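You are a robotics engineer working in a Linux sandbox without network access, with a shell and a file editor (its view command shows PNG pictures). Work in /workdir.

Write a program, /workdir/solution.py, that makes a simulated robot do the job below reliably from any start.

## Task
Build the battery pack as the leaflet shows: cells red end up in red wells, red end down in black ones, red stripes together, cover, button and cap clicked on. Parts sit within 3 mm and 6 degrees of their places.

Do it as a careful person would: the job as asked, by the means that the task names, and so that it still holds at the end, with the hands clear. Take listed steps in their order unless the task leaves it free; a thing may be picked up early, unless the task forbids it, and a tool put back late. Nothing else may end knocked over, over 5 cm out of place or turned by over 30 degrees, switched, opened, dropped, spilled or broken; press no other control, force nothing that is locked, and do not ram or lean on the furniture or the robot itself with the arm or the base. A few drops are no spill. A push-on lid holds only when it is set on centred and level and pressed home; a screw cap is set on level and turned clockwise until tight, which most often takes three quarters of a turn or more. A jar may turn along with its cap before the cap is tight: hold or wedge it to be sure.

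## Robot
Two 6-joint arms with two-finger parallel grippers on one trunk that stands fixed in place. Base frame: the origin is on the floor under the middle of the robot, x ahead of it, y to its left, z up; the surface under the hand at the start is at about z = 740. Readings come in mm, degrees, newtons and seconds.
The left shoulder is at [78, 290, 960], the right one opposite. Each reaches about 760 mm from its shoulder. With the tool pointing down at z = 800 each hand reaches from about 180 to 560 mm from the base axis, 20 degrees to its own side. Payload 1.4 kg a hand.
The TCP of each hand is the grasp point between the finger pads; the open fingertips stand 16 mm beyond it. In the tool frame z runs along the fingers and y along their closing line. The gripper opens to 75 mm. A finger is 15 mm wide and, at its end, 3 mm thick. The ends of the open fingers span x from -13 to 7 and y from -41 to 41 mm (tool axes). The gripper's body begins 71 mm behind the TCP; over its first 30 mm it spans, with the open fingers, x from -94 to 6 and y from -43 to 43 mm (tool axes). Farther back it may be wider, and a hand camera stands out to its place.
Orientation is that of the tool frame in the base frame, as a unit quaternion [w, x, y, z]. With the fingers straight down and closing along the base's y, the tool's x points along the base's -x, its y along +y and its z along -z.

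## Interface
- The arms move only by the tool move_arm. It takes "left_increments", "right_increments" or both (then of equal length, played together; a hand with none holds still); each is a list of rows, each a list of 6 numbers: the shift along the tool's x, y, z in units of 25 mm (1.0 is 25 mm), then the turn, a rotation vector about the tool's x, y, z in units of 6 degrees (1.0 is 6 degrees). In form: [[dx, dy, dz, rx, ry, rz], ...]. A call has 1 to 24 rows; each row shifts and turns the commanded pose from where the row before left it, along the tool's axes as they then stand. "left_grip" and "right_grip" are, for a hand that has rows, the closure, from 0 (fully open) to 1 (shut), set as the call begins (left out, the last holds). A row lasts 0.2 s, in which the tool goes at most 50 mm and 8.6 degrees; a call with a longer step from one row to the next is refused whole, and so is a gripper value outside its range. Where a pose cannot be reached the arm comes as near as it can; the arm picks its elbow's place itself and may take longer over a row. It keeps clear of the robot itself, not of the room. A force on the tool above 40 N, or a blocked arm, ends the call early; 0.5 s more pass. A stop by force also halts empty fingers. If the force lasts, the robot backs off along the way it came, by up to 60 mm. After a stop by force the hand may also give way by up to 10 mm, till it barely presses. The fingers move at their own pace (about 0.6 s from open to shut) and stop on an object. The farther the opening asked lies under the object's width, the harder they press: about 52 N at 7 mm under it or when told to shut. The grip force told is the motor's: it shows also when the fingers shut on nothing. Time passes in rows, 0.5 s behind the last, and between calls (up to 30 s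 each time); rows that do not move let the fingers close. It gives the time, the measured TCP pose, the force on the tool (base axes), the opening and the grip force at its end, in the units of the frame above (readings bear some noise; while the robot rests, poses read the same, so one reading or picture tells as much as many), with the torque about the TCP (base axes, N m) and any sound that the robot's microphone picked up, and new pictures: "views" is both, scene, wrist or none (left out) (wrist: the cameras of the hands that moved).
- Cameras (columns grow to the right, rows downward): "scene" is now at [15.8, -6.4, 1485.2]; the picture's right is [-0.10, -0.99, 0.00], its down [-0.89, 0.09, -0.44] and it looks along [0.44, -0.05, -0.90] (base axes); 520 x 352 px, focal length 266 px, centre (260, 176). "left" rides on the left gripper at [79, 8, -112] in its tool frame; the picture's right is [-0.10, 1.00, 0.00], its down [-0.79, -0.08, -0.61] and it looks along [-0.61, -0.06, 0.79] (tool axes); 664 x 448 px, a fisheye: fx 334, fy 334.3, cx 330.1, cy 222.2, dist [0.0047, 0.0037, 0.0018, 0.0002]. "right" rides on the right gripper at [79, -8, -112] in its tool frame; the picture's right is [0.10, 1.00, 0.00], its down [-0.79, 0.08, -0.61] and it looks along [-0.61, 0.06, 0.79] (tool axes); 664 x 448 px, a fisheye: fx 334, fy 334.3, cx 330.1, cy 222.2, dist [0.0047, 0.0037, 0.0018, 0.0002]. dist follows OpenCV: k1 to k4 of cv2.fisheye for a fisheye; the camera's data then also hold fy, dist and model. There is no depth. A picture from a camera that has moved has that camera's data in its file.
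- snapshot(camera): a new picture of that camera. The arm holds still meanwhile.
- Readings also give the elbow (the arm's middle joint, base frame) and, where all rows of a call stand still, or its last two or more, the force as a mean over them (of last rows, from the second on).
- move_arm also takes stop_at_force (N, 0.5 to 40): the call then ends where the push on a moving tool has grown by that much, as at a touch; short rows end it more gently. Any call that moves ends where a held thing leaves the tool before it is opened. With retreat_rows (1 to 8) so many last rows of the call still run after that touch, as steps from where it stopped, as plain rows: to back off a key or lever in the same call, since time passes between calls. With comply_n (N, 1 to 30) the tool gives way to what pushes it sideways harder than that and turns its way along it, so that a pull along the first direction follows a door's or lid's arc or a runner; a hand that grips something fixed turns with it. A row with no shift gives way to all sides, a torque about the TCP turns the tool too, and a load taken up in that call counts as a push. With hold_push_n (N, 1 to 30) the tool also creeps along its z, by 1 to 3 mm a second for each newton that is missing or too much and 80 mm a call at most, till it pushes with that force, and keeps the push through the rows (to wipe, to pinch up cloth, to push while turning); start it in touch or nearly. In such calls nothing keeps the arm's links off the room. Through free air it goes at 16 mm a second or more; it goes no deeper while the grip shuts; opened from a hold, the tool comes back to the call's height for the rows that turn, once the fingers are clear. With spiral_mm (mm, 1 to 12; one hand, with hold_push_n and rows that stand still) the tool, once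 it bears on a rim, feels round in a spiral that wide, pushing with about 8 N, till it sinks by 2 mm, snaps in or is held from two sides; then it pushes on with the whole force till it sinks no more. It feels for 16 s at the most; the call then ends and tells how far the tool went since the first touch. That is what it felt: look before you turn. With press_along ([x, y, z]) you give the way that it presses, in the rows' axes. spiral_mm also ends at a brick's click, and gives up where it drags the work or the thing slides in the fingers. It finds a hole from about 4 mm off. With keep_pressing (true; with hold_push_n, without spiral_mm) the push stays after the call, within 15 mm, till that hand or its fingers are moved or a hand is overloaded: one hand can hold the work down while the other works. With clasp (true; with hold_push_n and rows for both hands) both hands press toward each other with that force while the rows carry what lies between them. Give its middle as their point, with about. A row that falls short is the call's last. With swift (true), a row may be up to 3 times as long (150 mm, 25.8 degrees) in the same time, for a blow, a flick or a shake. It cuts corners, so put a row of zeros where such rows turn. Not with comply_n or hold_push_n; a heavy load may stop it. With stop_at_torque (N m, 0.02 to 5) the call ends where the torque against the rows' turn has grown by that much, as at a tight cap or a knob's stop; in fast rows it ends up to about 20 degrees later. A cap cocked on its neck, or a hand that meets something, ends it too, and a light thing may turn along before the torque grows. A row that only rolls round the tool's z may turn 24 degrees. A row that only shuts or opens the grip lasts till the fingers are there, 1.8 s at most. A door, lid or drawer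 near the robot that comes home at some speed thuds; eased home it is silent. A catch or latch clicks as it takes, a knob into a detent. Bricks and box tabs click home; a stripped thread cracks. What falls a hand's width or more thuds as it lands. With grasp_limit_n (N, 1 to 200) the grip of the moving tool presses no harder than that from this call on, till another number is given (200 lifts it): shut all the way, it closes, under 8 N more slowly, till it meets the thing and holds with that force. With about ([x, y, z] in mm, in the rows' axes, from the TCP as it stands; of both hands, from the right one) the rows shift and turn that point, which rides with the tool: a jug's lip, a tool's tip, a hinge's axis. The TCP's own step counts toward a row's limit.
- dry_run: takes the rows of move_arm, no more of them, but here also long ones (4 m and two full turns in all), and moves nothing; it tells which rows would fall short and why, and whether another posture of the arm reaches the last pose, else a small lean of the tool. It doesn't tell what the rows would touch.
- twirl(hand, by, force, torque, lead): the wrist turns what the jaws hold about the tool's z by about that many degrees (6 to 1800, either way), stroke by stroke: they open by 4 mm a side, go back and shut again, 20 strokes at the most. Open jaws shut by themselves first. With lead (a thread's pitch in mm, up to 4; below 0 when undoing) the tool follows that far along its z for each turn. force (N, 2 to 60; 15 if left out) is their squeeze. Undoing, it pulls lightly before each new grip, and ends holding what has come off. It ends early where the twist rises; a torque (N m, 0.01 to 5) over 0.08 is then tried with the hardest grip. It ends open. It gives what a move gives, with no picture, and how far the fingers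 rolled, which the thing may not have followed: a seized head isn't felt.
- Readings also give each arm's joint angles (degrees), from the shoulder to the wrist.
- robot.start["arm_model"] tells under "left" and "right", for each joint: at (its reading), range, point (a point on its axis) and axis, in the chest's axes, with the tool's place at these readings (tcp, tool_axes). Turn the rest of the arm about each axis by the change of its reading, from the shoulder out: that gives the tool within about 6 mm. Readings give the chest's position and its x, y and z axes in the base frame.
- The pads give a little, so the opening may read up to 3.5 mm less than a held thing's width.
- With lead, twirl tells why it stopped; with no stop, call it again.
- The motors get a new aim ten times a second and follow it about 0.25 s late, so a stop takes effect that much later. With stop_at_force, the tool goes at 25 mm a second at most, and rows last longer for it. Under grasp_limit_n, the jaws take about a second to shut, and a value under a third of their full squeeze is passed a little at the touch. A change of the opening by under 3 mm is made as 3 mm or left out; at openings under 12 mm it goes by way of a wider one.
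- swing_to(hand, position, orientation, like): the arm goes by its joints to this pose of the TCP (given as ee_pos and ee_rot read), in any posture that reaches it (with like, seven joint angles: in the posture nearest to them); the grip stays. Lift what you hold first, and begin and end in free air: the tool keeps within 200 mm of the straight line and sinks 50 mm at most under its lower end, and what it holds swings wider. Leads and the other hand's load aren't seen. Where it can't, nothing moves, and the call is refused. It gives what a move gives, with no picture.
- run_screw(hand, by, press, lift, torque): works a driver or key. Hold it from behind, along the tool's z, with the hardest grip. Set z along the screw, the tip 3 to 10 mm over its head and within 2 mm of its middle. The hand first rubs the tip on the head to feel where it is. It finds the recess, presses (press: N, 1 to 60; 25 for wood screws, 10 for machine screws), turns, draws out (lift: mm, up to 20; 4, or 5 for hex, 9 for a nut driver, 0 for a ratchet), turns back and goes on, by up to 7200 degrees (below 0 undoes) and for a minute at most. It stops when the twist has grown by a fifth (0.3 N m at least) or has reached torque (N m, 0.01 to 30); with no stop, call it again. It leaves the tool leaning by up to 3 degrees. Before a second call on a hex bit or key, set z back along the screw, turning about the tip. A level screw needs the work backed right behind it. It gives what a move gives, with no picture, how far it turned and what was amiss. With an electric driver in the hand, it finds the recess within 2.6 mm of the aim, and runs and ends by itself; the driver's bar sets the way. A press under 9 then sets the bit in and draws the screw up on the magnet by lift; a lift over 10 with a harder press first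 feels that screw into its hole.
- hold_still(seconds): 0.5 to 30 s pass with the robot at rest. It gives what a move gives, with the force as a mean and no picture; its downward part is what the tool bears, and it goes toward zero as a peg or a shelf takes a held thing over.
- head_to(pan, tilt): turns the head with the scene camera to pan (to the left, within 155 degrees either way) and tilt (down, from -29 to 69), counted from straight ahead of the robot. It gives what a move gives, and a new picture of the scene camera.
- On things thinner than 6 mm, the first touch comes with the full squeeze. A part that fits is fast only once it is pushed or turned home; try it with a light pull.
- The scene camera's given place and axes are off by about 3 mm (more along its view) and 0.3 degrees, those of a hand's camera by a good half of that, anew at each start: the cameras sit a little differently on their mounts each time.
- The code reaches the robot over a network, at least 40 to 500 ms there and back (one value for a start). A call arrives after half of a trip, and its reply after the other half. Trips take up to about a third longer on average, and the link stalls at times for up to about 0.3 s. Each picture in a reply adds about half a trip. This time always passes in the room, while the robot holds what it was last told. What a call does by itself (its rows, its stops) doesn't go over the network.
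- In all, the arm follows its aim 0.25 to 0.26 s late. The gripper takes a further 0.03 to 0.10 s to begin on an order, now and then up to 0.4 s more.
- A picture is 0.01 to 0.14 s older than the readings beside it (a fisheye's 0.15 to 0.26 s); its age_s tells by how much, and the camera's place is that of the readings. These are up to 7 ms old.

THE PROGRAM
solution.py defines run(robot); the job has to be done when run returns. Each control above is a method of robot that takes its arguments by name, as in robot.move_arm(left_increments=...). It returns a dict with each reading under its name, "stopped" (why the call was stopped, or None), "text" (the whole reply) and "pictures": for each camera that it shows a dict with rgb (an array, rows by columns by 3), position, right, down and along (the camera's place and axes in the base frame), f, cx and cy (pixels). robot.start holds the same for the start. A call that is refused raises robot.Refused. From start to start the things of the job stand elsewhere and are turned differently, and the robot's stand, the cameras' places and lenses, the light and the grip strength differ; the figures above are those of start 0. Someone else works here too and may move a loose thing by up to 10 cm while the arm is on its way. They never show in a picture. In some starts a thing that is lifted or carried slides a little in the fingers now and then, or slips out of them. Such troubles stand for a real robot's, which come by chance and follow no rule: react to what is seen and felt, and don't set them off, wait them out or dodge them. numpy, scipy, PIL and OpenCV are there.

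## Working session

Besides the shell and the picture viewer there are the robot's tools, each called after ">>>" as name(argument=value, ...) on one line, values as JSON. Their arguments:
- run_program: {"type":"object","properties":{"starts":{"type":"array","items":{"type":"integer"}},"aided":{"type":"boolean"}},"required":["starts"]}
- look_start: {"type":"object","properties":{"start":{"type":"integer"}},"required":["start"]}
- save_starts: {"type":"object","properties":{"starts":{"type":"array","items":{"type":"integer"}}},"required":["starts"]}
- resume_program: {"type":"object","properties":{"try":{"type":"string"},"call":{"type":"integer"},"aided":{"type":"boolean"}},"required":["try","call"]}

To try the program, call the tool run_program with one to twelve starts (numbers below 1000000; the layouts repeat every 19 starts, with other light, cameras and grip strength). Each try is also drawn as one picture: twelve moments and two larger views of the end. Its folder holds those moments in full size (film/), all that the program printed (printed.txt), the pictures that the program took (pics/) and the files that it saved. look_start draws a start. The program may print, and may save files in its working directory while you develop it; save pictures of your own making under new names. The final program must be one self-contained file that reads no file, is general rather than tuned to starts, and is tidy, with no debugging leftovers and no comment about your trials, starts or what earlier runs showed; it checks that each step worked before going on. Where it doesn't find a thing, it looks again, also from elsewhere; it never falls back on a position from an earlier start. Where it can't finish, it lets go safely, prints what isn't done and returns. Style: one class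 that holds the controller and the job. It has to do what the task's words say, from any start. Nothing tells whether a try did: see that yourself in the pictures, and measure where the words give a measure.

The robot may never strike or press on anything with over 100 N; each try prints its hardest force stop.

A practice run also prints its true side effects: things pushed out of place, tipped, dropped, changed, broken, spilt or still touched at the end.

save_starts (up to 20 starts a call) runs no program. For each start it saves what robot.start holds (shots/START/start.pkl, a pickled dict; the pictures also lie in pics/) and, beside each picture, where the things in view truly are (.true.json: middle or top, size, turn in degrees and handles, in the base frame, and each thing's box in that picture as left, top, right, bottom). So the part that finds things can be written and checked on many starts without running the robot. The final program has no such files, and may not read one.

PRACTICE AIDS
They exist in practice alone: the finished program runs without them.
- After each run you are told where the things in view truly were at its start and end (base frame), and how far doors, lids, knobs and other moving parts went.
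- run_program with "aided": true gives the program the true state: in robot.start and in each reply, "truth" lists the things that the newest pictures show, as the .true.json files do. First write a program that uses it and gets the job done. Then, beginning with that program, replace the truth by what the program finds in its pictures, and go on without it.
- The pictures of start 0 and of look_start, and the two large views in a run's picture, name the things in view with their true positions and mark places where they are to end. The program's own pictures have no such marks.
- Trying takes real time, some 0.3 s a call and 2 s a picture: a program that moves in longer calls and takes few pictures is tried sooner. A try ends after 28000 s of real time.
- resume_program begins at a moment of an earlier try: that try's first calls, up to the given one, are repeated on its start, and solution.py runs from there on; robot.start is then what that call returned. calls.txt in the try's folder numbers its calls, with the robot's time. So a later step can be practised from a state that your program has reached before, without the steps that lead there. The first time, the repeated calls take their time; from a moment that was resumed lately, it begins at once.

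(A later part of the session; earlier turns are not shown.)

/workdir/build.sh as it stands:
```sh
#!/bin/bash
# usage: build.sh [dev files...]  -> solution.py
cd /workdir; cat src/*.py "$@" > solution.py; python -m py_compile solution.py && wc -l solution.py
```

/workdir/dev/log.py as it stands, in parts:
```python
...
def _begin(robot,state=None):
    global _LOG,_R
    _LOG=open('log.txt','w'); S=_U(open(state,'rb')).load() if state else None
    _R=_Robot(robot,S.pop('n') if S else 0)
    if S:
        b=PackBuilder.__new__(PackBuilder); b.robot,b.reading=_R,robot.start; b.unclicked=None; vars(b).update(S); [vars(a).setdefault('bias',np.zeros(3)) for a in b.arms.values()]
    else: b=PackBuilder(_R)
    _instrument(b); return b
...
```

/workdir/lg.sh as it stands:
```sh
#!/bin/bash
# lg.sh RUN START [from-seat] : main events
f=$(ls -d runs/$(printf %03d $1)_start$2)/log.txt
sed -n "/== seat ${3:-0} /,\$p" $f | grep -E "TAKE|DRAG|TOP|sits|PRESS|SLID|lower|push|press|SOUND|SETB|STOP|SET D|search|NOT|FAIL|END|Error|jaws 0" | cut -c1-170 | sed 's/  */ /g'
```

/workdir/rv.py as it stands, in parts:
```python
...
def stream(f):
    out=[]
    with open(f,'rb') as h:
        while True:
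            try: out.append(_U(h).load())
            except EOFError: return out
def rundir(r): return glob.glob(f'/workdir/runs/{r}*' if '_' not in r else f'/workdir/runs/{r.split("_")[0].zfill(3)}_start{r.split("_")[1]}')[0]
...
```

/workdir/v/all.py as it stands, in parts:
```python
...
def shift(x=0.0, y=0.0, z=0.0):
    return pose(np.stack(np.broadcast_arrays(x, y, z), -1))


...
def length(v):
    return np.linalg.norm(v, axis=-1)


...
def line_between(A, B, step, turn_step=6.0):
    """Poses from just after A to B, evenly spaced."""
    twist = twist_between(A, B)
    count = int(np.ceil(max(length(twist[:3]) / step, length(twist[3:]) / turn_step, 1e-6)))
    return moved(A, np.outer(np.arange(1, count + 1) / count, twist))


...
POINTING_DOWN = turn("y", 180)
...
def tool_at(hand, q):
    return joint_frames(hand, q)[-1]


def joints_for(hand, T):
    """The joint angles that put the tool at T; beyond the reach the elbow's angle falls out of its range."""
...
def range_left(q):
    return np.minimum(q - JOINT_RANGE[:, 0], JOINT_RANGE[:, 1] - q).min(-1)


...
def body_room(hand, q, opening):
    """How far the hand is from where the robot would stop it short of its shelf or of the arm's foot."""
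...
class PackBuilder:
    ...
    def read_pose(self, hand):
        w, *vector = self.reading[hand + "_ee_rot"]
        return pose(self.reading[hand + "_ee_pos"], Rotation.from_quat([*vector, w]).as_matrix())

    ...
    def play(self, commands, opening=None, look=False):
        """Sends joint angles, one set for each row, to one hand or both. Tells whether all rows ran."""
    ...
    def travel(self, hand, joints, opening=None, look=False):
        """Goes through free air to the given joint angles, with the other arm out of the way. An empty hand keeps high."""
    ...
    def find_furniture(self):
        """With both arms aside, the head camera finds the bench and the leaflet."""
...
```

```bash
cd /workdir && cat > pl.py <<'EOF'
from rv import *
for r in sys.argv[1:]:
  d=rundir(r)
  for p in stream(d+'/plays.pkl'):
    qc=p['rows'][-1]; h=p['hand']; Tc=tool_at(h,qc); T1=tool_at(h,p['q1']); m=T1[:3,3]-Tc[:3,3]
    if length(m)>7.5: print(p['n'],h[0],len(p['rows']),'cmd',qc,'err',p['q1']-qc,'miss',m,'at',T1[:3,3],'room %.0f'%body_room(h,p['q1'],40))
EOF
python pl.py 22_20 21_20 | cut -c1-200 | sed 's/  */ /g'; sed -n 1,12p runs/022_start20/calls.txt | cut -c1-250; sed -n 25,34p runs/022_start20/calls.txt | cut -c1-300
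```

```text
26 l 4 cmd [-28.1 0.3 159.3 15.6 83.8 -30.5] err [-0.2 -8.3 -1.5 9.8 0.5 -0.3] miss [-4.8 -0.1 24.7] at [181.1 372.2 796.2] room -1
27 l 12 cmd [-28. 1.7 158.9 14.6 83.9 -30.4] err [-0.5 -8.3 -1.4 9.7 0.5 -0.5] miss [-5.2 0.7 24.7] at [183.7 374.1 793.6] room 1
28 l 1 cmd [-28. 1.7 158.9 14.6 83.9 -30.4] err [-0.5 -8.3 -1.4 9.7 0.5 -0.5] miss [-5.2 0.7 24.7] at [183.7 374.1 793.6] room 1
29 l 3 cmd [-29.6 -13.6 154.2 34. 83.7 -32.1] err [-0.1 -5.3 -2.6 8.3 0.4 -0.2] miss [-6.5 -1.8 22.4] at [177.4 374.2 843.6] room 2
30 l 12 cmd [-14.8 -2.6 122.3 74.4 89.4 -5.9] err [-0.1 -1.8 -3.4 5.1 -0. -0.3] miss [-2.4 -0.3 21.7] at [201.3 340.4 953.9] room 17
36 l 3 cmd [-28.7 -6.9 158.1 24. 84.1 -31.1] err [-1.1 -8.6 -3.2 11.8 -0.6 -1.8] miss [-4.6 -0.2 30.9] at [176.9 372.7 823.4] room -1
37 l 9 cmd [-27.7 1.3 159.3 14.3 84.3 -30. ] err [-1.5 -9.9 -2.3 12.3 -0.8 -2.2] miss [-4.2 1. 31. ] at [183.4 373.9 799.8] room 0
38 l 13 cmd [-27.4 1.2 159.5 14.3 84.3 -29.7] err [ -1.2 -10. -2.2 12.1 -0.7 -1.8] miss [-4.1 0.3 30.7] at [183.5 372.3 799.5] room 0
39 l 1 cmd [-27.4 1.2 159.5 14.3 84.3 -29.7] err [ -1.2 -10. -2.2 12.1 -0.7 -1.8] miss [-4.1 0.4 30.7] at [183.5 372.4 799.5] room 0
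40 l 3 cmd [-28.9 -14.2 154.7 34. 84.1 -31.4] err [-0.9 -6.3 -3.9 10.7 -0.6 -1.5] miss [-5.6 -1.4 29.6] at [176.9 372.9 850.6] room 4
41 l 11 cmd [-14.8 -2.8 122.6 74.3 89.4 -5.8] err [-0.4 -2.7 -4.5 6.7 -0.6 -1.1] miss [-3.4 -0.7 29.1] at [199.4 339.6 961. ] room 14
57 l 5 cmd [-22.6 2.4 155.6 23.1 89.9 35.9] err [-0.4 -2.8 -0.8 3.7 -0.3 -0.4] miss [-0.7 -0.2 10.1] at [197. 328.7 789.9] room -8
58 l 17 cmd [-18. 8.7 144.2 28.3 90. 40.4] err [-0.5 -1.7 -0.7 2.6 -0.3 -0.3] miss [-0.5 0.7 8.6] at [245.5 331.4 799.4] room 41
59 l 1 cmd [-18.6 7.1 143.4 30.8 89.7 40.1] err [ 0. -1.7 -0.6 2.6 -0. -0.1] miss [-2. -0.8 8.1] at [243.8 330.9 807.4] room 40
61 l 10 cmd [ -7.4 8.7 110.8 74.7 88.6 -4.7] err [-0.6 -1. -0.8 1.6 -0. 0.1] miss [-1.9 1.7 7.9] at [257.8 327. 938.6] room 69
62 l 11 cmd [ 13.8 -23.7 137. 66.2 108.1 76.2] err [-0.7 -0.5 -1.9 2.3 -0.7 -0.9] miss [-0.8 0.3 9.3] at [211.5 274. 923.9] room 44
63 l 7 cmd [-23.8 -6.5 147.6 42.8 88.3 33.6] err [-0.7 -2. -0.9 2.9 0. -0.7] miss [-2.1 1.3 9.1] at [195.6 330.2 842.2] room 4
64 l 6 cmd [-23.5 0.6 151.7 31.6 89. 34.3] err [-0.4 -1.9 -1. 3. -0.3 -0.5] miss [0.1 0.4 8.9] at [197.3 329.8 807.3] room -3
65 l 8 cmd [-23. 5.8 152.9 25.2 89.2 34.7] err [-0.5 -3.1 -1.3 4.6 -0.3 -0.4] miss [ 0.4 0.7 13.2] at [199.5 329.8 792.9] room -3
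66 l 15 cmd [-18.9 12.5 142.8 28.7 89.1 38.8] err [-0.7 -1.9 -0.2 2.2 -0.4 -0.6] miss [-2.5 0.6 7.9] at [240.9 331.4 791.6] room 39
68 l 5 cmd [-19.5 1. 136.9 46.2 88.7 38.7] err [-0.2 -1. -1.1 2.5 0.1 0.1] miss [-0.9 0.4 8.1] at [240.8 331.5 854.1] room 51
70 l 11 cmd [ 13.5 -23.2 136.8 65.8 108.1 75.8] err [-1. -0.7 -1.5 1.9 -0.7 -1.2] miss [-0.7 1.2 8.3] at [213.6 275.3 922.6] room 45
71 l 16 cmd [-10.4 20.2 125.9 56.1 91.2 -12.7] err [-0.4 -1.6 -0.8 2.3 0.1 -0.2] miss [-0.2 1.5 10. ] at [222.1 344.4 842.1] room 47
72 l 4 cmd [-10.7 24.1 129.6 49. 91.3 -13.4] err [-0.3 -1.9 -0.5 2.4 -0. -0.2] miss [-0.3 0.8 10.3] at [212.8 343.9 813.7] room 38
73 l 5 cmd [-10.7 27.8 131.6 43.5 91.6 -12.8] err [-0.2 -1.8 -0.3 2.2 -0.1 -0.3] miss [-0.6 0.5 9.3] at [206.9 342.9 790.6] room 32
74 l 2 cmd [-10.7 27.9 131.3 43.6 91.3 -12.9] err [-0.4 -1.8 -0.1 2. 0. -0.1] miss [-1. 1. 9.] at [208.2 343. 790.2] room 33
75 l 1 cmd [-10.7 27.9 131.3 43.6 91.3 -12.9] err [ 0.4 -1.7 -0.2 2.4 -1.9 -0.4] miss [-1.1 -6.6 9.3] at [208.1 335.4 790.5] room 33
76 l 1 cmd [-10.7 27.9 131.3 43.6 91.3 -12.9] err [-0.2 -1.7 -0.2 2.4 -1.1 -0.5] miss [-1.4 -2.7 9.3] at [207.8 339.3 790.5] room 33
79 l 1 cmd [-14.8 11.2 114.5 78.6 89.1 -5. ] err [-0.5 -0.4 -1.2 1.9 0. -0.5] miss [-0.8 1.7 7.5] at [220. 345.3 931.7] room 63
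80 l 14 cmd [-24.6 -14.4 154.9 34.3 84.2 -27.3] err [-0.5 -2.1 -1.3 3.2 0.1 -0.2] miss [-0.7 1.4 9.4] at [184.8 362.4 830.6] room -6
81 l 4 cmd [-23.8 -6.5 158. 23.2 84.7 -26.2] err [-0.6 -2.6 -1. 3.6 -0.3 -0.5] miss [-0.9 0.7 9.3] at [188.3 362. 801.2] room -5
82 l 5 cmd [-22.5 1.6 159.3 13.8 85. -25.2] err [-1.4 -8.6 -2.1 11. -0. -1.2] miss [-4.8 2.6 27.5] at [189.3 362.8 795.9] room -4
83 l 12 cmd [-21.6 1.9 159. 13.8 84.8 -24.3] err [-1.5 -8.2 -2.2 10.8 -0.1 -0.7] miss [-4.4 2.5 26.9] at [192.1 360. 795.3] room -5
84 l 1 cmd [-21.6 1.9 159. 13.8 84.8 -24.3] err [-1.5 -8.2 -2.3 10.8 -0.1 -0.7] miss [-4.3 2.6 26.9] at [192.2 360.1 795.3] room -5
85 l 3 cmd [-22.8 -13.6 154.5 33.3 84.9 -25.7] err [-1.2 -4.6 -3.1 7.8 -0.1 -0.6] miss [-3.6 1.7 22.3] at [187.1 361.2 842.7] room -7
86 l 13 cmd [ -9.8 -1.5 121.6 74.3 89. -4.4] err [-1.4 -1.7 -4.2 5.6 -0.4 -1.2] miss [-1.2 3.2 24.1] at [209.3 329.7 955.5] room 22
93 l 5 cmd [-22.8 1.4 159.3 14. 85.1 -25.7] err [-1. -9.4 -1.9 11.3 -0.3 -1.1] miss [-4.8 0.6 28.5] at [188.6 361.8 797.3] room -5
94 l 13 cmd [-22.2 2.2 158.8 13.6 85.2 -25.2] err [-1.2 -8.4 -1.9 10.3 -0.3 -1. ] miss [-3.9 1.6 26.3] at [192.4 362.5 794.2] room -3
95 l 1 cmd [-22.2 2.2 158.8 13.6 85.2 -25.2] err [-1.2 -8.4 -1.9 10.3 -0.3 -1. ] miss [-3.9 1.6 26.3] at [192.4 362.5 794.2] room -3
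96 l 3 cmd [-23.5 -13.2 154.4 33.1 84.8 -26.6] err [-1.3 -5.6 -2.9 8.6 -0.1 -0.9] miss [-5.5 1.4 24.3] at [185.3 363.4 844.2] room -5
97 l 13 cmd [ -9.8 -1.5 121.7 74.2 89.1 -4.4] err [-1. -1.9 -3.9 5.8 -0.4 -1.2] miss [-3.1 1.6 24.3] at [207.1 328.5 955.2] room 21
31 l 4 cmd [-26.6 1.6 157.6 16.1 83.9 -32.7] err [-0.5 -2.9 -0.5 3.2 -0.1 -0.6] miss [-1. 1.2 8.8] at [193.5 375.3 781.2] room 8
32 l 5 cmd [-26.1 2.8 157.9 14.5 83.7 -32.3] err [-0.9 -4. -0.8 4.6 0.1 -1. ] miss [-1.5 2.9 12.4] at [193.9 375.1 780.8] room 9
33 l 1 cmd [-26.1 2.8 157.9 14.5 83.7 -32.3] err [-0.9 -4. -0.8 4.6 0.1 -1. ] miss [-1.5 2.9 12.4] at [193.9 375.1 780.8] room 9
34 l 4 cmd [-27.8 -12.3 153.4 33.7 83.4 -34.1] err [-0.4 -2.2 -1.1 3.7 0.4 -0.2] miss [-4. 0.6 9.6] at [185.8 375.1 830.3] room 7
35 l 10 cmd [-14.4 -1.2 121.1 74.4 89.3 -6.1] err [-0.3 -0.8 -2. 2.6 0.1 -0.2] miss [-0.2 1. 11.5] at [209.6 342.3 943.6] room 25
46 l 4 cmd [-26.9 1.5 157.9 15.7 83.4 -32.3] err [-0.4 -3.3 -1. 4.3 0.4 -0.3] miss [-1.1 2.2 11.2] at [193.3 375.2 783.1] room 9
47 l 6 cmd [-26.5 2.8 158.1 14.1 83.5 -31.9] err [-0.5 -4.7 -1.2 6.1 0.4 -0.6] miss [-2.1 2. 15.5] at [193.1 374.1 783.4] room 9
48 l 1 cmd [-26.5 2.8 158.1 14.1 83.5 -31.9] err [-0.5 -4.7 -1.2 6.1 0.4 -0.6] miss [-2.1 2. 15.5] at [193.1 374.1 783.4] room 9
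49 l 4 cmd [-28.2 -12.2 153.7 33.3 83.3 -33.7] err [ 0.1 -2.7 -1.4 4.6 0.5 0.3] miss [-3.9 -1. 11.9] at [185. 373.5 831.5] room 7
50 l 11 cmd [-14.5 -1.1 121. 74.3 89.3 -6.1] err [ 0.1 -1.3 -2.4 3.3 -0.2 -0.1] miss [-0.3 -0.9 14.9] at [209.8 340.6 946.8] room 25
57 l 4 cmd [-26.6 1.1 157.9 16.1 83.8 -32.8] err [-0.3 -3.3 -0.6 3.4 0.3 -0.3] miss [-0.2 1.8 10. ] at [193.5 375.3 782.7] room 8
58 l 5 cmd [-26.1 2.4 158.2 14.5 83.5 -32.4] err [-0.3 -4.5 -0.8 4.8 0.5 -0.5] miss [-0.4 2.7 13.7] at [194.6 373.9 782.4] room 9
59 l 1 cmd [-26.1 2.4 158.2 14.5 83.5 -32.4] err [-0.3 -4.5 -0.8 4.8 0.5 -0.5] miss [-0.4 2.7 13.7] at [194.6 373.9 782.4] room 9
60 l 4 cmd [-27.8 -12.5 153.7 33.7 83.3 -34.2] err [ 0.1 -3.7 -0.9 4.3 0.8 0.1] miss [-4. 0.2 12.4] at [185. 373.9 832.8] room 6
61 l 11 cmd [-14.4 -1.2 121.2 74.3 89.3 -6. ] err [-0.1 -1.2 -1.9 2.7 0.1 -0.2] miss [-0.5 0.4 12.4] at [209.1 341.5 944.1] room 24
68 l 4 cmd [-26.5 1.4 157.9 16. 83.9 -32.9] err [-0.4 -2.6 -0.8 2.8 -0. -0.1] miss [2.2 2. 8.7] at [195.5 375.5 780.8] room 10
69 l 5 cmd [-26.2 2.2 158.6 14.4 83.5 -32.7] err [-0.6 -3.5 -1.5 4.4 0.3 -0.2] miss [ 2.9 4.6 12.7] at [195.5 375.5 780.8] room 10
70 l 1 cmd [-26.2 2.2 158.6 14.4 83.5 -32.7] err [-0.6 -3.5 -1.5 4.4 0.3 -0.2] miss [ 2.9 4.6 12.7] at [195.5 375.5 780.8] room 10
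71 l 4 cmd [-27.8 -12.9 154.1 33.8 83.3 -34.3] err [-0.1 -1.9 -1.5 3.4 0.7 0.2] miss [-1.3 1.6 9.9] at [185.3 374.5 829.7] room 7
72 l 11 cmd [-14.4 -1. 121.2 74.3 89.3 -6.1] err [-0.8 -0.7 -1.7 1.9 0.1 -0.4] miss [0.7 3.1 9.2] at [210.1 344. 940.4] room 26
73 l 16 cmd [-13.1 -24.8 135.6 73.9 98.5 95.1] err [-0.3 0. -2.5 2.1 0.2 -0.1] miss [ 2.6 1.9 10.7] at [206.4 316.2 935.1] room 38
74 l 21 cmd [-19.9 6. 139.1 44.6 90.7 -26.6] err [-0.4 -1.8 -1.6 3.1 0.6 0. ] miss [ 0.8 3.4 11.9] at [201.5 377.4 838.1] room 26
75 l 4 cmd [-20.8 10. 143.4 35.3 90.5 -27.3] err [-0.6 -2.3 -1.3 3.5 0.5 0. ] miss [ 0.1 3.3 12.3] at [196.7 378.2 809. ] room 22
76 l 6 cmd [-20.1 15.3 145.3 28.2 90.4 -26.6] err [-0.7 -2.4 -0.9 3.1 0.6 -0.3] miss [ 0.7 4.3 10.9] at [196.3 376.1 783.3] room 21
77 l 3 cmd [-20.1 15.2 145.5 28.1 90.4 -26.8] err [-0.6 -2.2 -1.2 3.5 0.7 -0.1] miss [ 0.2 3.9 11.5] at [195.2 375.7 783.9] room 20
78 l 1 cmd [-20.1 15.2 145.5 28.1 90.4 -26.8] err [-0.6 -2.3 -1.1 3.4 0.6 -0. ] miss [ 0.4 3.8 11.5] at [195.4 375.6 783.9] room 21
79 l 4 cmd [-19.6 5.1 140.1 43.3 90.4 -26. ] err [-0.2 -1.4 -1.1 2.8 0.6 0.1] miss [-1. 1.9 9.6] at [201.2 374. 834.3] room 26
80 l 9 cmd [-14.6 -0.6 120.8 74. 89. -6.1] err [-0.1 -0.4 -2.3 2.7 0.7 0.2] miss [ 0.7 2.5 11.8] at [212.8 343.8 942.5] room 29
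1 2.8 s move_arm
2 3.6 s swing_to
3 4.3 s swing_to
4 5.4 s head_to
5 9.9 s move_arm
6 12.8 s move_arm
7 15.6 s move_arm
8 18.3 s move_arm
9 21.0 s move_arm
10 23.6 s move_arm
11 26.2 s move_arm
12 29.7 s move_arm
25 74.1 s move_arm
26 75.2 s move_arm
27 78.2 s move_arm
28 79.0 s move_arm
29 80.1 s move_arm
30 83.6 s move_arm
31 84.4 s swing_to
32 85.8 s move_arm
33 90.2 s move_arm
34 98.9 s move_arm
```

```bash
cd /workdir && grep -h "not where\|slipped\|TRAVEL" runs/01[4-7]_start*/log.txt /dev/null -H | cut -c1-130 | sed 's/runs.//; s/.log.txt//' ; ./lg.sh 16 1 | head -20; ./lg.sh 14 1 | head
```

```text
014_start0:240 666s SETBACK the button is not where it was
014_start1:26 96s   TRAVEL FAILED left
014_start1:32 102s   TRAVEL FAILED left
014_start1:38 109s   TRAVEL FAILED left
014_start1:44 115s   TRAVEL FAILED left
014_start1:50 122s   TRAVEL FAILED left
014_start1:56 128s   TRAVEL FAILED left
014_start1:62 135s   TRAVEL FAILED left
014_start1:68 142s   TRAVEL FAILED left
014_start10:163 422s SETBACK the narrow bus bar is not where it was
014_start10:213 542s   TRAVEL FAILED right
015_start0:20 128s SETBACK the cover is not where it was
016_start1:21 92s SETBACK the cradle is not where it was
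016_start1:32 143s   TRAVEL FAILED left
016_start1:41 153s   TRAVEL FAILED left
016_start1:47 167s   TRAVEL FAILED left
016_start1:53 190s   TRAVEL FAILED left
016_start1:59 215s   TRAVEL FAILED left
016_start1:65 236s   TRAVEL FAILED left
016_start1:71 259s   TRAVEL FAILED left
016_start1:77 285s   TRAVEL FAILED left
016_start1:83 294s   TRAVEL FAILED left
016_start1:85 303s SETBACK the cradle is not where it was
016_start1:93 356s   TRAVEL FAILED left
016_start1:99 364s   TRAVEL FAILED left
016_start1:105 388s   TRAVEL FAILED left
016_start1:111 411s   TRAVEL FAILED left
016_start1:117 436s   TRAVEL FAILED left
016_start1:123 458s   TRAVEL FAILED left
016_start1:129 481s   TRAVEL FAILED left
016_start1:135 506s   TRAVEL FAILED left
016_start1:141 516s   TRAVEL FAILED left
016_start1:143 526s SETBACK the cradle is not where it was
016_start1:154 582s   TRAVEL FAILED left
016_start1:163 593s   TRAVEL FAILED left
016_start1:172 619s   TRAVEL FAILED left
016_start1:181 644s   TRAVEL FAILED left
016_start1:190 671s   TRAVEL FAILED left
016_start1:199 696s   TRAVEL FAILED left
016_start1:208 722s   TRAVEL FAILED left
016_start1:217 749s   TRAVEL FAILED left
016_start1:226 775s   TRAVEL FAILED left
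016_start1:228 785s SETBACK the cradle is not where it was
016_start1:239 838s   TRAVEL FAILED left
016_start1:248 848s   TRAVEL FAILED left
016_start1:257 874s   TRAVEL FAILED left
016_start1:266 899s   TRAVEL FAILED left
016_start1:275 925s   TRAVEL FAILED left
016_start1:284 949s   TRAVEL FAILED left
016_start1:293 975s   TRAVEL FAILED left
016_start1:302 1002s   TRAVEL FAILED left
016_start1:309 1026s   TRAVEL FAILED left
016_start1:311 1035s SETBACK the cradle is not where it was
016_start1:322 1088s   TRAVEL FAILED left
016_start1:331 1103s   TRAVEL FAILED left
016_start1:340 1129s   TRAVEL FAILED left
016_start1:349 1154s   TRAVEL FAILED left
016_start1:358 1180s   TRAVEL FAILED left
016_start1:367 1204s   TRAVEL FAILED left
016_start1:376 1230s   TRAVEL FAILED left
016_start1:385 1257s   TRAVEL FAILED left
016_start1:394 1283s   TRAVEL FAILED left
016_start1:396 1293s SETBACK the cradle is not where it was
016_start1:407 1344s   TRAVEL FAILED left
016_start1:416 1354s   TRAVEL FAILED left
016_start1:425 1380s   TRAVEL FAILED left
016_start1:434 1405s   TRAVEL FAILED left
016_start1:443 1432s   TRAVEL FAILED left
016_start1:452 1456s   TRAVEL FAILED left
016_start1:461 1481s   TRAVEL FAILED left
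016_start1:470 1509s   TRAVEL FAILED left
016_start1:479 1535s   TRAVEL FAILED left
016_start1:481 1544s SETBACK the cradle is not where it was
016_start1:492 1598s   TRAVEL FAILED left
016_start1:501 1609s   TRAVEL FAILED left
016_start1:510 1634s   TRAVEL FAILED left
016_start1:519 1659s   TRAVEL FAILED left
016_start1:528 1686s   TRAVEL FAILED left
016_start1:537 1710s   TRAVEL FAILED left
016_start1:546 1735s   TRAVEL FAILED left
016_start1:555 1762s   TRAVEL FAILED left
016_start1:564 1788s   TRAVEL FAILED left
016_start1:566 1799s SETBACK the cradle is not where it was
016_start1:577 1852s   TRAVEL FAILED left
016_start1:586 1863s   TRAVEL FAILED left
016_start1:595 1889s   TRAVEL FAILED left
016_start1:604 1914s   TRAVEL FAILED left
016_start1:613 1940s   TRAVEL FAILED left
016_start1:622 1964s   TRAVEL FAILED left
016_start1:631 1990s   TRAVEL FAILED left
016_start1:640 2017s   TRAVEL FAILED left
016_start1:649 2043s   TRAVEL FAILED left
016_start1:658 2062s   TRAVEL FAILED left
016_start1:660 2072s SETBACK the cradle is not where it was
016_start1:671 2122s   TRAVEL FAILED left
016_start1:680 2132s   TRAVEL FAILED left
016_start1:689 2158s   TRAVEL FAILED left
016_start1:698 2183s   TRAVEL FAILED left
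016_start1:707 2209s   TRAVEL FAILED left
016_start1:716 2232s   TRAVEL FAILED left
016_start1:725 2257s   TRAVEL FAILED left
016_start1:734 2284s   TRAVEL FAILED left
016_start1:743 2310s   TRAVEL FAILED left
016_start1:745 2320s SETBACK the cradle is not where it was
016_start1:756 2371s   TRAVEL FAILED left
016_start1:765 2381s   TRAVEL FAILED left
016_start1:774 2406s   TRAVEL FAILED left
016_start1:783 2431s   TRAVEL FAILED left
016_start1:792 2458s   TRAVEL FAILED left
016_start1:801 2481s   TRAVEL FAILED left
016_start1:810 2507s   TRAVEL FAILED left
016_start1:819 2534s   TRAVEL FAILED left
016_start1:828 2560s   TRAVEL FAILED left
016_start1:830 2572s SETBACK the cradle is not where it was
016_start1:841 2626s   TRAVEL FAILED left
016_start1:850 2645s   TRAVEL FAILED left
016_start1:859 2671s   TRAVEL FAILED left
016_start1:868 2696s   TRAVEL FAILED left
016_start1:877 2722s   TRAVEL FAILED left
016_start1:886 2746s   TRAVEL FAILED left
016_start1:895 2772s   TRAVEL FAILED left
016_start1:904 2799s   TRAVEL FAILED left
016_start1:913 2825s   TRAVEL FAILED left
016_start1:916 2838s SETBACK the cradle is not where it was
016_start1:922 2845s   TRAVEL FAILED left
016_start18:21 100s SETBACK the cradle is not where it was
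016_start18:263 774s SETBACK the cap is not where it was
016_start18:266 786s SETBACK the cap is not where it was
016_start18:269 799s SETBACK the cap is not where it was
016_start18:272 811s SETBACK the cap is not where it was
016_start18:275 823s SETBACK the cap is not where it was
016_start18:278 836s SETBACK the cap is not where it was
016_start18:281 848s SETBACK the cap is not where it was
016_start18:284 860s SETBACK the cap is not where it was
016_start18:287 872s SETBACK the cap is not where it was
016_start18:290 884s SETBACK the cap is not where it was
016_start18:293 897s SETBACK the cap is not where it was
016_start18:296 909s SETBACK the cap is not where it was
016_start2:204 554s SETBACK the wide bus bar is not where it was
016_start3:70 209s SETBACK the cell is not where it was
016_start8:47 156s SETBACK the cell is not where it was
016_start9:96 275s SETBACK the cell slipped out
017_start19:115 315s SETBACK the cell slipped out
017_start20:38 132s SETBACK the cradle is not where it was
017_start31:21 88s SETBACK the cradle is not where it was
017_start34:164 455s SETBACK the contact carrier slipped out
017_start34:266 732s SETBACK the button is not where it was
017_start35:105 311s SETBACK the cell slipped out
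017_start35:232 638s   TRAVEL FAILED right
017_start35:321 898s SETBACK the cover slipped out
19 55s TAKE cradle left grasp 42 w 49.7 skew 0 seats True cost 14.2 [-334.5 -193.3 -6.3]
21 92s refit CRADLE 0.02/678/0.50 [-0.4 -0. -0. -0. -0. 0.1] NOT SHOWN
21 92s SETBACK the cradle is not where it was
23 98s search: missing ['cradle'] cpu 18
32 143s TRAVEL FAILED left
41 153s TRAVEL FAILED left
47 167s TRAVEL FAILED left
53 190s TRAVEL FAILED left
59 215s TRAVEL FAILED left
65 236s TRAVEL FAILED left
71 259s TRAVEL FAILED left
77 285s TRAVEL FAILED left
83 294s TRAVEL FAILED left
84 298s search: missing [] cpu 2
84 298s TAKE cradle left grasp 42 w 49.7 skew 0 seats True cost 19.2 [-334.3 -193.8 -5.6]
85 303s refit CRADLE 0.02/682/0.84 [-0.1 -0.1 -0. -0.2 -0. 1.9] NOT SHOWN
85 303s SETBACK the cradle is not where it was
87 310s search: missing ['cradle'] cpu 21
93 356s TRAVEL FAILED left
99 364s TRAVEL FAILED left
19 55s TAKE cradle left grasp 7 w 48 skew 0 seats True cost 3.8 [-334.5 -193.4 -6.4]
26 96s TRAVEL FAILED left
26 96s SETBACK the arm did not get there
26 96s TAKE cradle left grasp 34 w 48 skew 0 seats True cost 4.0 [-334.5 -193.4 -6.4]
32 102s TRAVEL FAILED left
32 102s SETBACK the arm did not get there
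32 102s TAKE cradle left grasp 22 w 48 skew 0 seats True cost 4.8 [-334.5 -193.4 -6.4]
38 109s TRAVEL FAILED left
38 109s SETBACK the arm did not get there
38 109s TAKE cradle left grasp 35 w 48 skew 0 seats True cost 4.9 [-334.5 -193.4 -6.4]
```

```bash
cd /workdir && cat > pl2.py <<'EOF'
from rv import *
M=[]
for d in sorted(glob.glob('runs/017_*')):
  out=[]
  for p in stream(d+'/plays.pkl'):
    qc=p['rows'][-1]; h=p['hand']; Tc=tool_at(h,qc); T1=tool_at(h,p['q1']); m=T1[:3,3]-Tc[:3,3]
    if T1[2,3]>880 and len(p['rows'])>8 and length(Tc[:3,3]-tool_at(h,p['q0'])[:3,3])>80:
        M.append(length(m))
        if length(m)>5.5: out.append((p['n'],h[0],m.round().astype(int).tolist()))
  print(d,out[:8])
print(np.percentile(M,[50,90,95,99]))
EOF
python pl2.py | cut -c1-260
```

```text
runs/017_start19 [(279, 'r', [0, -1, 6])]
runs/017_start20 []
runs/017_start23 []
runs/017_start24 [(238, 'l', [-2, 1, -6]), (263, 'l', [-3, 3, -4]), (430, 'l', [1, 2, 5]), (528, 'l', [1, -2, 7])]
runs/017_start26 []
runs/017_start29 []
runs/017_start30 [(245, 'r', [-3, -3, -6]), (283, 'r', [-3, -2, -4])]
runs/017_start31 [(30, 'l', [-2, 0, 13]), (244, 'r', [-1, -1, -9])]
runs/017_start34 [(164, 'l', [-41, -45, 41])]
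runs/017_start35 [(105, 'l', [-14, 417, 68]), (245, 'l', [61, -159, 38]), (259, 'r', [4, -5, 3]), (334, 'l', [-2, 1, -7]), (354, 'r', [5, -3, -1])]
runs/017_start36 []
runs/017_start37 []
[ 2.9  4.9  6.1 65.9]
```

```bash
cd /workdir && cat > dev/short.py <<'EOF'
def run(robot):
    b=_begin(robot)
    try:
        b.find_furniture()
        h='left'; A=shift(260,340,900)@POINTING_DOWN
        b.travel(h,joints_for(h,A))
        def go(T,n):
            b.play({h:joints_for(h,line_between(b.arms[h].command,T,n))}); r=b.reading
            print((b.read_pose(h)-T)[:3,3],r['stopped'],[k for k in r if 'left' not in k and 'right' not in k],repr(r['text'][:330]))
        go(shift(215,340,900)@POINTING_DOWN,10)
        go(shift(215,340,830)@POINTING_DOWN,10)
        go(shift(150,340,830)@POINTING_DOWN,10)
        go(shift(260,340,900)@POINTING_DOWN,10)
    except Exception: print(_tb.format_exc()[-600:])
EOF
./build.sh dev/log.py dev/short.py
```

```text
2109 solution.py
```

>>> run_program(starts=[0], aided=true)

```text
start 0: the program ran to its end; ended at 18 s after 9 calls; force stops 0; side effects: none; picture: runs/023_start0/film.png
truly, at the start (base frame, mm): cell cradle middle [415.0, 82.0, 764.0], turned -69.0 degrees; lithium cell middle [243.0, 83.0, 784.0], turned -112.0 degrees; lithium cell middle [338.0, 84.0, 784.0], turned -90.0 degrees; lithium cell middle [284.0, 134.0, 784.0], turned -90.0 degrees; lithium cell middle [338.0, 134.0, 784.0], turned -90.0 degrees; lithium cell middle [284.0, 184.0, 784.0], turned -90.0 degrees; lithium cell middle [338.0, 184.0, 784.0], turned -90.0 degrees; lithium cell middle [284.0, 234.0, 784.0], turned -90.0 degrees; lithium cell middle [392.0, 232.0, 784.0], turned 177.0 degrees; lithium cell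 middle [279.0, 322.0, 784.0], turned -103.0 degrees; lithium cell middle [338.0, 284.0, 784.0], turned -90.0 degrees; contact carrier middle [368.0, -423.0, 767.0], turned 94.0 degrees; narrow bus bar middle [454.0, -124.0, 759.0], turned -172.0 degrees; wide bus bar middle [529.0, -396.0, 747.0], turned -144.0 degrees; wide bus bar middle [359.0, -297.0, 759.0], turned -54.0 degrees; circuit board middle [271.0, -221.0, 770.0], turned -90.0 degrees
truly, at the end (base frame, mm): cell cradle middle [415.0, 82.0, 764.0], turned -69.0 degrees; lithium cell middle [243.0, 83.0, 784.0], turned -112.0 degrees; lithium cell middle [338.0, 84.0, 784.0], turned -90.0 degrees; lithium cell middle [284.0, 134.0, 784.0], turned -90.0 degrees; lithium cell middle [338.0, 134.0, 784.0], turned -90.0 degrees; lithium cell middle [284.0, 184.0, 784.0], turned -90.0 degrees; lithium cell middle [338.0, 184.0, 784.0], turned -90.0 degrees; lithium cell middle [284.0, 234.0, 784.0], turned -90.0 degrees; lithium cell middle [392.0, 232.0, 784.0], turned 177.0 degrees; lithium cell middle [279.0, 322.0, 784.0], turned -103.0 degrees; lithium cell middle [338.0, 284.0, 784.0], turned -90.0 degrees; contact carrier middle [368.0, -423.0, 767.0], turned 94.0 degrees; narrow bus bar middle [454.0, -124.0, 759.0], turned -172.0 degrees; wide bus bar middle [529.0, -396.0, 747.0], turned -144.0 degrees; wide bus bar middle [359.0, -297.0, 759.0], turned -54.0 degrees; circuit board middle [271.0, -221.0, 770.0], turned -90.0 degrees
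[ 2.1 -0.9 -0.6] None ['stopped', 'text', 'clock', 'chest position', 'chest axes', 'head pan, tilt', 'truth', 'pictures'] 'clock: 10.8\nleft_ee_pos: [217.1, 339.1, 899.4]\nleft_ee_rot: [0.002, 0.001, 1.0, 0.0]\nleft_ft_force: [3.0, 1.2, 0.8]\nleft_moment: [0.01, 0.02, -0.01]\nleft_width: 75.0\nleft_finger_force: 0.1\nleft_joint angles: [-11.0, -12.2, 0.0, 134.0, 58.1, 90.0, -11.2]\nleft_elbow: [25.0, 293.0, 1218.0]\nright_ee_pos: [181.2, -378.6, 978.7]\nright'
[ 0.2 -0.8  1.6] None ['stopped', 'text', 'clock', 'chest position', 'chest axes', 'head pan, tilt', 'truth', 'pictures'] 'clock: 13.1\nleft_ee_pos: [215.2, 339.2, 831.6]\nleft_ee_rot: [0.002, 0.001, 1.0, 0.0]\nleft_ft_force: [-2.0, -0.2, 1.0]\nleft_moment: [0.01, 0.03, -0.01]\nleft_width: 75.0\nleft_finger_force: 0.1\nleft_joint angles: [-11.1, -4.2, 0.0, 144.8, 39.2, 90.0, -11.3]\nleft_elbow: [60.9, 300.0, 1223.1]\nright_ee_pos: [181.2, -378.7, 978.7]\nrigh'
[60.  -1.  -0.1] None ['stopped', 'text', 'clock', 'chest position', 'chest axes', 'head pan, tilt', 'truth', 'pictures'] 'clock: 14.1\nleft_ee_pos: [210.0, 339.0, 829.9]\nleft_ee_rot: [-0.002, 0.0, 1.0, -0.001]\nleft_ft_force: [0.8, 0.1, -0.6]\nleft_moment: [0.01, 0.02, 0.01]\nleft_width: 75.0\nleft_finger_force: 0.0\nleft_joint angles: [-11.4, -4.6, 0.0, 145.8, 39.0, 90.0, -11.4]\nleft_elbow: [59.1, 300.1, 1223.0]\nleft hand out of reach, approached as far'
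[60.5  1.   0.3] None ['stopped', 'text', 'clock', 'chest position', 'chest axes', 'head pan, tilt', 'truth', 'pictures'] 'clock: 17.7\nleft_ee_pos: [320.5, 341.0, 900.3]\nleft_ee_rot: [0.002, 0.0, 1.0, -0.001]\nleft_ft_force: [-2.0, 0.1, -0.2]\nleft_moment: [-0.02, 0.0, -0.05]\nleft_width: 75.0\nleft_finger_force: 0.0\nleft_joint angles: [-7.7, 10.2, 0.0, 111.8, 57.7, 89.9, -7.7]\nleft_elbow: [126.0, 308.9, 1220.0]\nright_ee_pos: [181.2, -378.7, 978.7]\nrigh'
```

```bash
cd /workdir && for x in 016_start9:96 017_start19:115 017_start34:164 017_start35:105 017_start35:321; do r=${x%:*}; n=${x#*:}; echo "--- $r"; awk -v n=$n '$1>=n-4 && $1<=n+40' runs/$r/log.txt | grep -E "jaws 0|STOPPED|SETB|SOUND|search|TAKE|INSERT" | head -7 | cut -c1-150 | sed 's/  */ /g'; done; echo; awk '$1>=228 && $1<=247' runs/017_start35/log.txt | grep -v look | cut -c1-150| sed 's/  */ /g'; grep -h "jaws 0" runs/02[12]_start20/log.txt runs/017_start31/log.txt | head -8; cat runs/023_start0/printed.txt | tail -2 | head -1 | cut -c400-
```

```text
--- 016_start9
94 272s jaws 0.0 -> 16.7, 56 N
95 274s STOPPED move_arm stopped in row 7 (left hand): the held thing left the tool; the commanded pose is now the measured one | 'clock: 274.2\nleft_
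96 275s SETBACK the cell slipped out
98 280s search: missing [] cpu 1
98 280s TAKE cell left grasp 5 w 18 skew 0 seats True cost 2.2 [-429.4 -99.9 -12.4]
102 290s jaws 0.0 -> 16.7, 56 N
103 292s INSERT 5
--- 017_start19
113 313s jaws 0.0 -> 17.1, 52 N
114 314s STOPPED move_arm stopped in row 5 (right hand): the held thing left the tool; the commanded pose is now the measured one | 'clock: 314.3\nlef
115 315s SETBACK the cell slipped out
117 320s search: missing [] cpu 1
117 320s TAKE cell right grasp 5 w 18 skew 0 seats True cost 3.0 [ 41.4 -10.6 3.1]
121 329s jaws 0.0 -> 17.1, 52 N
122 331s INSERT 6
--- 017_start34
161 448s jaws 0.0 -> 4.1, 54 N
162 450s INSERT 11
163 454s STOPPED move_arm stopped in row 8 (left hand): the held thing left the tool; the commanded pose is now the measured one | 'clock: 453.7\nleft
164 455s SETBACK the contact carrier slipped out
167 465s search: missing [] cpu 1
167 465s TAKE contact carrier right grasp 179 w 47.6 skew 0 seats True cost 5.9 [102.9 -6.9 0.5]
171 477s jaws 0.0 -> 46.8, 54 N
--- 017_start35
102 305s jaws 0.0 -> 16.6, 59 N
103 307s INSERT 6
104 310s STOPPED move_arm stopped in row 6 (left hand): the held thing left the tool; the commanded pose is now the measured one | 'clock: 309.8\nleft
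105 311s SETBACK the cell slipped out
107 316s search: missing [] cpu 1
107 316s TAKE cell left grasp 0 w 18 skew 0 seats True cost 1.1 [-196.8 -14.6 -0.8]
111 326s jaws 0.0 -> 16.6, 59 N
--- 017_start35
318 888s jaws 0.0 -> 56.5, 59 N
319 890s INSERT 16
321 898s SETBACK the cover slipped out
322 902s STOPPED move_arm stopped in row 15 (left hand): the arm was blocked; the commanded pose is now the measured one | 'clock: 902.1\nleft_ee_pos:
325 910s STOPPED move_arm stopped in row 10 (left hand): the held thing left the tool; the commanded pose is now the measured one | 'clock: 909.9\nlef
327 914s search: missing ['cover'] cpu 70
328 947s search: missing ['cover'] cpu 104

232 638s TRAVEL FAILED right
232 638s SETBACK the arm did not get there
232 638s SET DOWN [215.6 80.6 0. ] [0. 0. 1.]
234 646s glide miss [-1.2 0.3 2.8] F [-1 -1 1]
236 648s jaws 15.2 -> 15.5, 0 N
237 651s glide miss [-1.6 0.3 1. ] F [2 0 0]
237 651s refit bar 0.80/196/1.00 [-1.1 0.1 0.3 0. -1.3 -0.3] 
237 651s TAKE wide bus bar left grasp 2 w 1.2 skew -16 seats True cost 9.7 [215.5 79.7 0.3]
239 661s refit bar 0.86/222/1.00 [ 0.1 -0.6 0.1 0.1 0.2 0.5] 
240 663s glide miss [-1.2 0.8 2. ] F [-1 1 0]
240 663s refit bar 0.81/220/1.00 [-0. 0.2 0.1 0.1 -0.1 -0.2] 
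241 665s glide miss [ 0.7 -1.6 1.4] F [-1 3 0]
242 666s jaws 0.0 -> 0.4, 59 N
243 668s glide miss [ 0. 0.4 -0.1] F [ 0 0 -1]
243 668s INSERT 14
244 672s STOPPED move_arm stopped in row 6 (left hand): the held thing left the tool; the commanded pose is now the measured one | 'clock: 671.7\nleft
244 672s SOUND thud
247 678s refit CARRIER 0.67/393/0.93 [ 0. -0.1 -0.1 -0. -0. 0.4] 
92 244s   jaws 0.0 -> 50.2, 57 N
49 134s   jaws 0.0 -> 48.4, 56 N
75 207s   jaws 0.0 -> 10.7, 57 N
105 280s   jaws 0.0 -> 48.1, 57 N
36 124s   jaws 0.0 -> 49.7, 57 N
49 154s   jaws 0.0 -> 16.8, 58 N
62 187s   jaws 0.0 -> 16.8, 58 N
75 218s   jaws 0.0 -> 16.8, 58 N
59.1, 300.1, 1223.0]\nleft hand out of reach, approached as far'
```

```bash
cd /workdir && awk '$1>=100 && $1<=128' runs/017_start19/log.txt | grep -vE "look|glide" | cut -c1-130| sed 's/  */ /g'; echo; awk '$1>=224 && $1<=232' runs/017_start35/log.txt | cut -c1-130| sed 's/  */ /g'; awk '$1>=245 && $1<=270' runs/017_start35/log.txt | grep -vE "glide" | cut -c1-130| sed 's/  */ /g' | head -30; python - <<'EOF'
from rv import *
for p in stream('runs/017_start35/plays.pkl'):
    if 225<=p['n']<=232: print(p['n'],p['hand'],len(p['rows']),p['q0'],p['rows'][-1],p['q1'],tool_at(p['hand'],p['q1'])[:3,3],body_room(p['hand'],p['rows'],2).min(),range_left(p['rows']).min())
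EOF
```

```text
100 282s jaws 0.0 -> 16.7, 52 N
101 284s INSERT 6
102 289s refit CRADLE 0.85/338/0.95 [ 0.1 0.1 0.1 0. -0. 0. ] 
103 292s refit CRADLE 0.87/315/0.94 [ 0.1 0. 0.1 0. -0. -0.1] 
105 297s lower True height 9.9 off [-0. 0.2]
107 299s jaws 26.0 -> 25.7, 0 N
108 301s refit CRADLE 0.88/321/0.96 [ 0.1 0. 0. -0. -0. -0.1] 
108 301s refit CELL 0.78/147/0.93 [-1.6 -1.3 0.8 -2.3 1.1 -0.3] 
109 304s refit CRADLE 0.89/404/0.86 [ 0. 0. 0.1 0. -0. -0. ] 
109 304s refit CELL 0.71/242/0.71 [-0.9 0.5 -1. 0.7 3.3 1.5] 
109 304s sits False [-2.5 -0.9 -0.2 -1.6 4.3 1.5] pack [nan 96. 85. 90. 92. 93. 89.]
109 304s SETBACK the cell does not sit in its place
109 304s TAKE cell right grasp 5 w 18 skew 0 seats True cost 2.3 [ 44.1 -16.4 4.7]
110 308s refit CELL 0.74/146/0.93 [ 0. 0.9 0.4 1.4 -0.8 -0.9] 
111 310s refit CELL 0.68/143/0.90 [-0.4 -0.3 0.4 0.1 -0.1 -0.1] 
113 313s jaws 0.0 -> 17.1, 52 N
114 314s STOPPED move_arm stopped in row 5 (right hand): the held thing left the tool; the commanded pose is now the measured one 
115 315s SETBACK the cell slipped out
117 320s search: missing [] cpu 1
117 320s TAKE cell right grasp 5 w 18 skew 0 seats True cost 3.0 [ 41.4 -10.6 3.1]
118 324s refit CELL 0.83/136/0.95 [ 0.4 0. 0.5 -0. -0.4 -0.1] 
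119 326s refit CELL 0.76/133/0.95 [-0.4 -0.3 0.6 0.2 0.4 0.1] 
121 329s jaws 0.0 -> 17.1, 52 N
122 331s INSERT 6
123 333s refit CRADLE 0.84/320/0.97 [-0.1 -0.2 0.1 -0. -0. 0.1] 
124 335s refit CRADLE 0.87/310/0.95 [-0.1 -0.1 0. -0. -0. -0. ] 
125 338s lower True height 9.6 off [ 0.6 -0.9]
127 340s jaws 26.0 -> 26.0, 0 N
128 342s refit CRADLE 0.85/309/0.95 [ 0.1 -0. -0. -0. 0. 0. ] 
128 342s refit CELL 0.81/136/0.95 [-0.6 -0.9 0.6 -0.9 -0.8 0.6] 
128 342s sits True [-0.7 -0.9 0.6 -0.9 -0.8 0.6] pack [84. 95. 86. 91. 94. 97. 93.]
128 342s == seat 7 cell
128 342s TAKE cell left grasp 9 w 18 skew 0 seats True cost 2.0 [-339.9 -48. 64.4]

226 631s look r 0.71/261 jump [-0.7 -2.1 -0.4] held 0.84 [-1.5 -0.1 0. -0.2 -0.9 0.3]
229 635s look r 0.73/253 jump [-0.5 -0.1 0. ] held 0.86 [-1.8 -0.1 0.2 -0.3 -0.8 0.5]
232 638s look r 0.63/263 jump [ 0. 0.4 -0.2] held 0.83 [-1.8 -0.1 -0.1 -0.2 -0.8 0.5]
232 638s TRAVEL FAILED right
232 638s SETBACK the arm did not get there
232 638s SET DOWN [215.6 80.6 0. ] [0. 0. 1.]
246 673s look l 0.83/135 jump [ 0.7 0.3 -1.3] held 0.42 [ 1.1 -0.1 0.1 -0. 0.3 -0. ]
247 678s look l 0.72/460 jump [-1.3 -0.8 1.7] held 0.58 [-3.1 3.2 -8.8 -1.2 3.5 -1.5] SLID
247 678s refit CARRIER 0.67/393/0.93 [ 0. -0.1 -0.1 -0. -0. 0.4] 
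248 681s look l 0.68/461 jump [ 0.1 -0.3 -0.2] held 0.61 [-10.5 4.7 -10.8 0.3 16.6 -0.1] SLID
248 681s refit CARRIER 0.67/515/0.85 [-0.1 -0.1 -0.2 0.1 -0. 0.2] 
249 686s look l 0.58/437 jump [ 0.3 -0.1 1.2] held 0.69 [-3.7 5.4 -4. 2.5 25.2 -0.5] SLID
249 686s lower False height 5.0 off [ 9.8 11.1]
250 693s push 4 N moved [-14.1 8.8 0. -6.1 1.8 2. ] F [0 0 4]
252 695s look l 0.63/313 jump [ 0. -0.4 -1.4] held 0.83 [ 6.2 5.1 -13.4 -2.8 24.3 -5.6] SLID
252 695s refit CARRIER 0.72/273/0.90 [-0.1 -0.1 -0. 0. 0. 0.3] 
253 699s look l 0.61/326 jump [0.9 2. 0.4] held 0.36 [ 6.4 4.8 -13.8 -2.8 26.4 -6. ]
253 699s lower False height 2.4 off [1.8 3.1]
254 706s push 4 N moved [-7. 1.3 -0.4 -1.2 2. -0.4] F [0 1 3]
256 708s SETBACK the wide bus bar is not in the fingers
257 713s look l 0.72/662 jump [ 0.4 0.4 -1. ] 
259 722s look r 0.72/508 jump [0.4 0.6 0.1] 
259 722s search: missing [] cpu 1
259 722s TAKE wide bus bar left grasp 5 w 1.2 skew 16 seats True cost 11.0 [201.9 69.7 0.1]
262 735s look l 0.74/458 jump [-0.2 2.2 0.9] 
262 735s refit bar 0.57/176/nan [-1.1 -0.1 -1.4 -0.6 -1. -0.3] 
263 737s look l 0.74/464 jump [-0.6 -1.4 -0.3] 
263 737s refit bar 0.69/170/nan [-0.3 -0.2 -0.4 -0.2 -0.2 -0.1] 
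265 740s jaws 0.0 -> 0.4, 59 N
266 742s look l 0.74/457 jump [-0.3 0.6 -0.5] held 0.82 [ 0.2 -0.2 2.2 -0. -0.7 -0.2]
266 742s INSERT 14
267 747s look l 0.66/318 jump [-0.8 0. 0.3] held 0.93 [ 0.7 -0.2 1.9 -0.2 -1.1 -0.3]
267 747s refit CARRIER 0.46/284/0.41 [-0.2 -0.9 -0. -0. 0. -0.5] NOT SHOWN
268 750s look l 0.61/346 jump [ 0.7 0.2 -0.4] held 0.92 [ 0.9 -0.2 1.7 -0.1 -1.1 -0.1]
268 750s refit CARRIER 0.48/287/0.43 [-0. -1.1 0.1 -0. 0. -0.3] NOT SHOWN
269 753s look l 0.59/345 jump [0. 1.1 0.9] held 0.92 [ 1. -0.2 1.6 -0.2 -1. -0.2]
227 right 5 [ 41.5  63.   37.5  66.1  74.3 -41.9] [ 43.5  63.3  36.2  62.   68.2 -42.4] [ 41.6  63.6  36.4  66.6  73.  -42.5] [445.   68.7 851.9] 252.52904039496588 12.227428862190898
230 right 5 [ 41.4  63.7  36.2  67.4  73.7 -42.6] [ 43.5  62.5  36.7  62.   68.2 -41.9] [ 41.7  62.7  37.3  66.3  72.5 -41.9] [442.4  70.5 855.9] 252.4340536069359 12.445795456882948
```

```bash
cd /workdir && awk '$1>=219 && $1<=226' runs/017_start35/log.txt | cut -c1-130| sed 's/  */ /g'; python - <<'EOF'
from rv import *
for p in stream('runs/017_start35/plays.pkl'):
    if 222<=p['n']<=226: print(p['n'],p['hand'],len(p['rows']),p['q0'],p['rows'][-1],p['q1'],tool_at(p['hand'],p['q1'])[:3,3],tool_at(p['hand'],p['rows'])[-8:,:3,3].round())
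EOF
SC=1.6 C=2 python rv.py 17_35 226 229
```

```text
219 616s look r 0.66/283 jump [ 0.8 -1.2 -0.6] 
219 616s refit bar 0.87/191/1.00 [ 1.2 1.3 -0.1 -0.5 1.5 -0.6] 
220 618s glide miss [-2.2 1.3 -2. ] F [0 0 0]
220 618s look r 0.69/164 jump [ 0.4 -0.1 0.1] 
220 618s refit bar 0.90/175/1.00 [ 0.3 0.1 0. 0. 0.2 -0.1] 
221 620s glide miss [-1.1 0.2 -0.7] F [-1 -1 1]
222 621s jaws 0.0 -> 0.4, 59 N
223 623s glide miss [ 0.8 -0. 0.3] F [ 1 -1 -1]
223 623s look r 0.64/383 jump [-0.3 0.2 0. ] held 0.82 [-0.8 -0.1 -0.3 0.1 -1.5 -0.1]
223 623s INSERT 14
226 631s look r 0.71/261 jump [-0.7 -2.1 -0.4] held 0.84 [-1.5 -0.1 0. -0.2 -0.9 0.3]
222 right 1 [-16.7  17.7 150.4   6.5  45.9 -64.6] [-16.5  17.4 150.8   6.4  46.3 -63.9] [-16.4  17.7 150.4   6.3  46.1 -64.1] [ 287.9 -276.7  762.3] [[ 285. -277.  762.]]
223 right 5 [-16.4  17.7 150.4   6.3  46.1 -64.1] [-16.9  10.1 149.2  14.5  46.2 -64.4] [-16.6  10.7 149.4  13.6  46.1 -64. ] [ 289.4 -278.1  787.4] [[ 286. -279.  763.]
 [ 290. -280.  771.]
 [ 290. -280.  777.]
 [ 290. -280.  784.]
 [ 290. -280.  790.]]
224 right 21 [-16.6  10.7 149.4  13.6  46.1 -64. ] [ 43.5  63.3  36.2  62.4  68.6 -41.9] [ 41.6  63.1  37.   65.9  73.5 -42. ] [446.6  68.7 852.9] [[463.  50. 854.]
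 [460.  59. 855.]
 [456.  66. 856.]
 [453.  74. 857.]
 [449.  82. 857.]
 [445.  89. 858.]
 [440.  97. 859.]
 [436. 103. 860.]]
```

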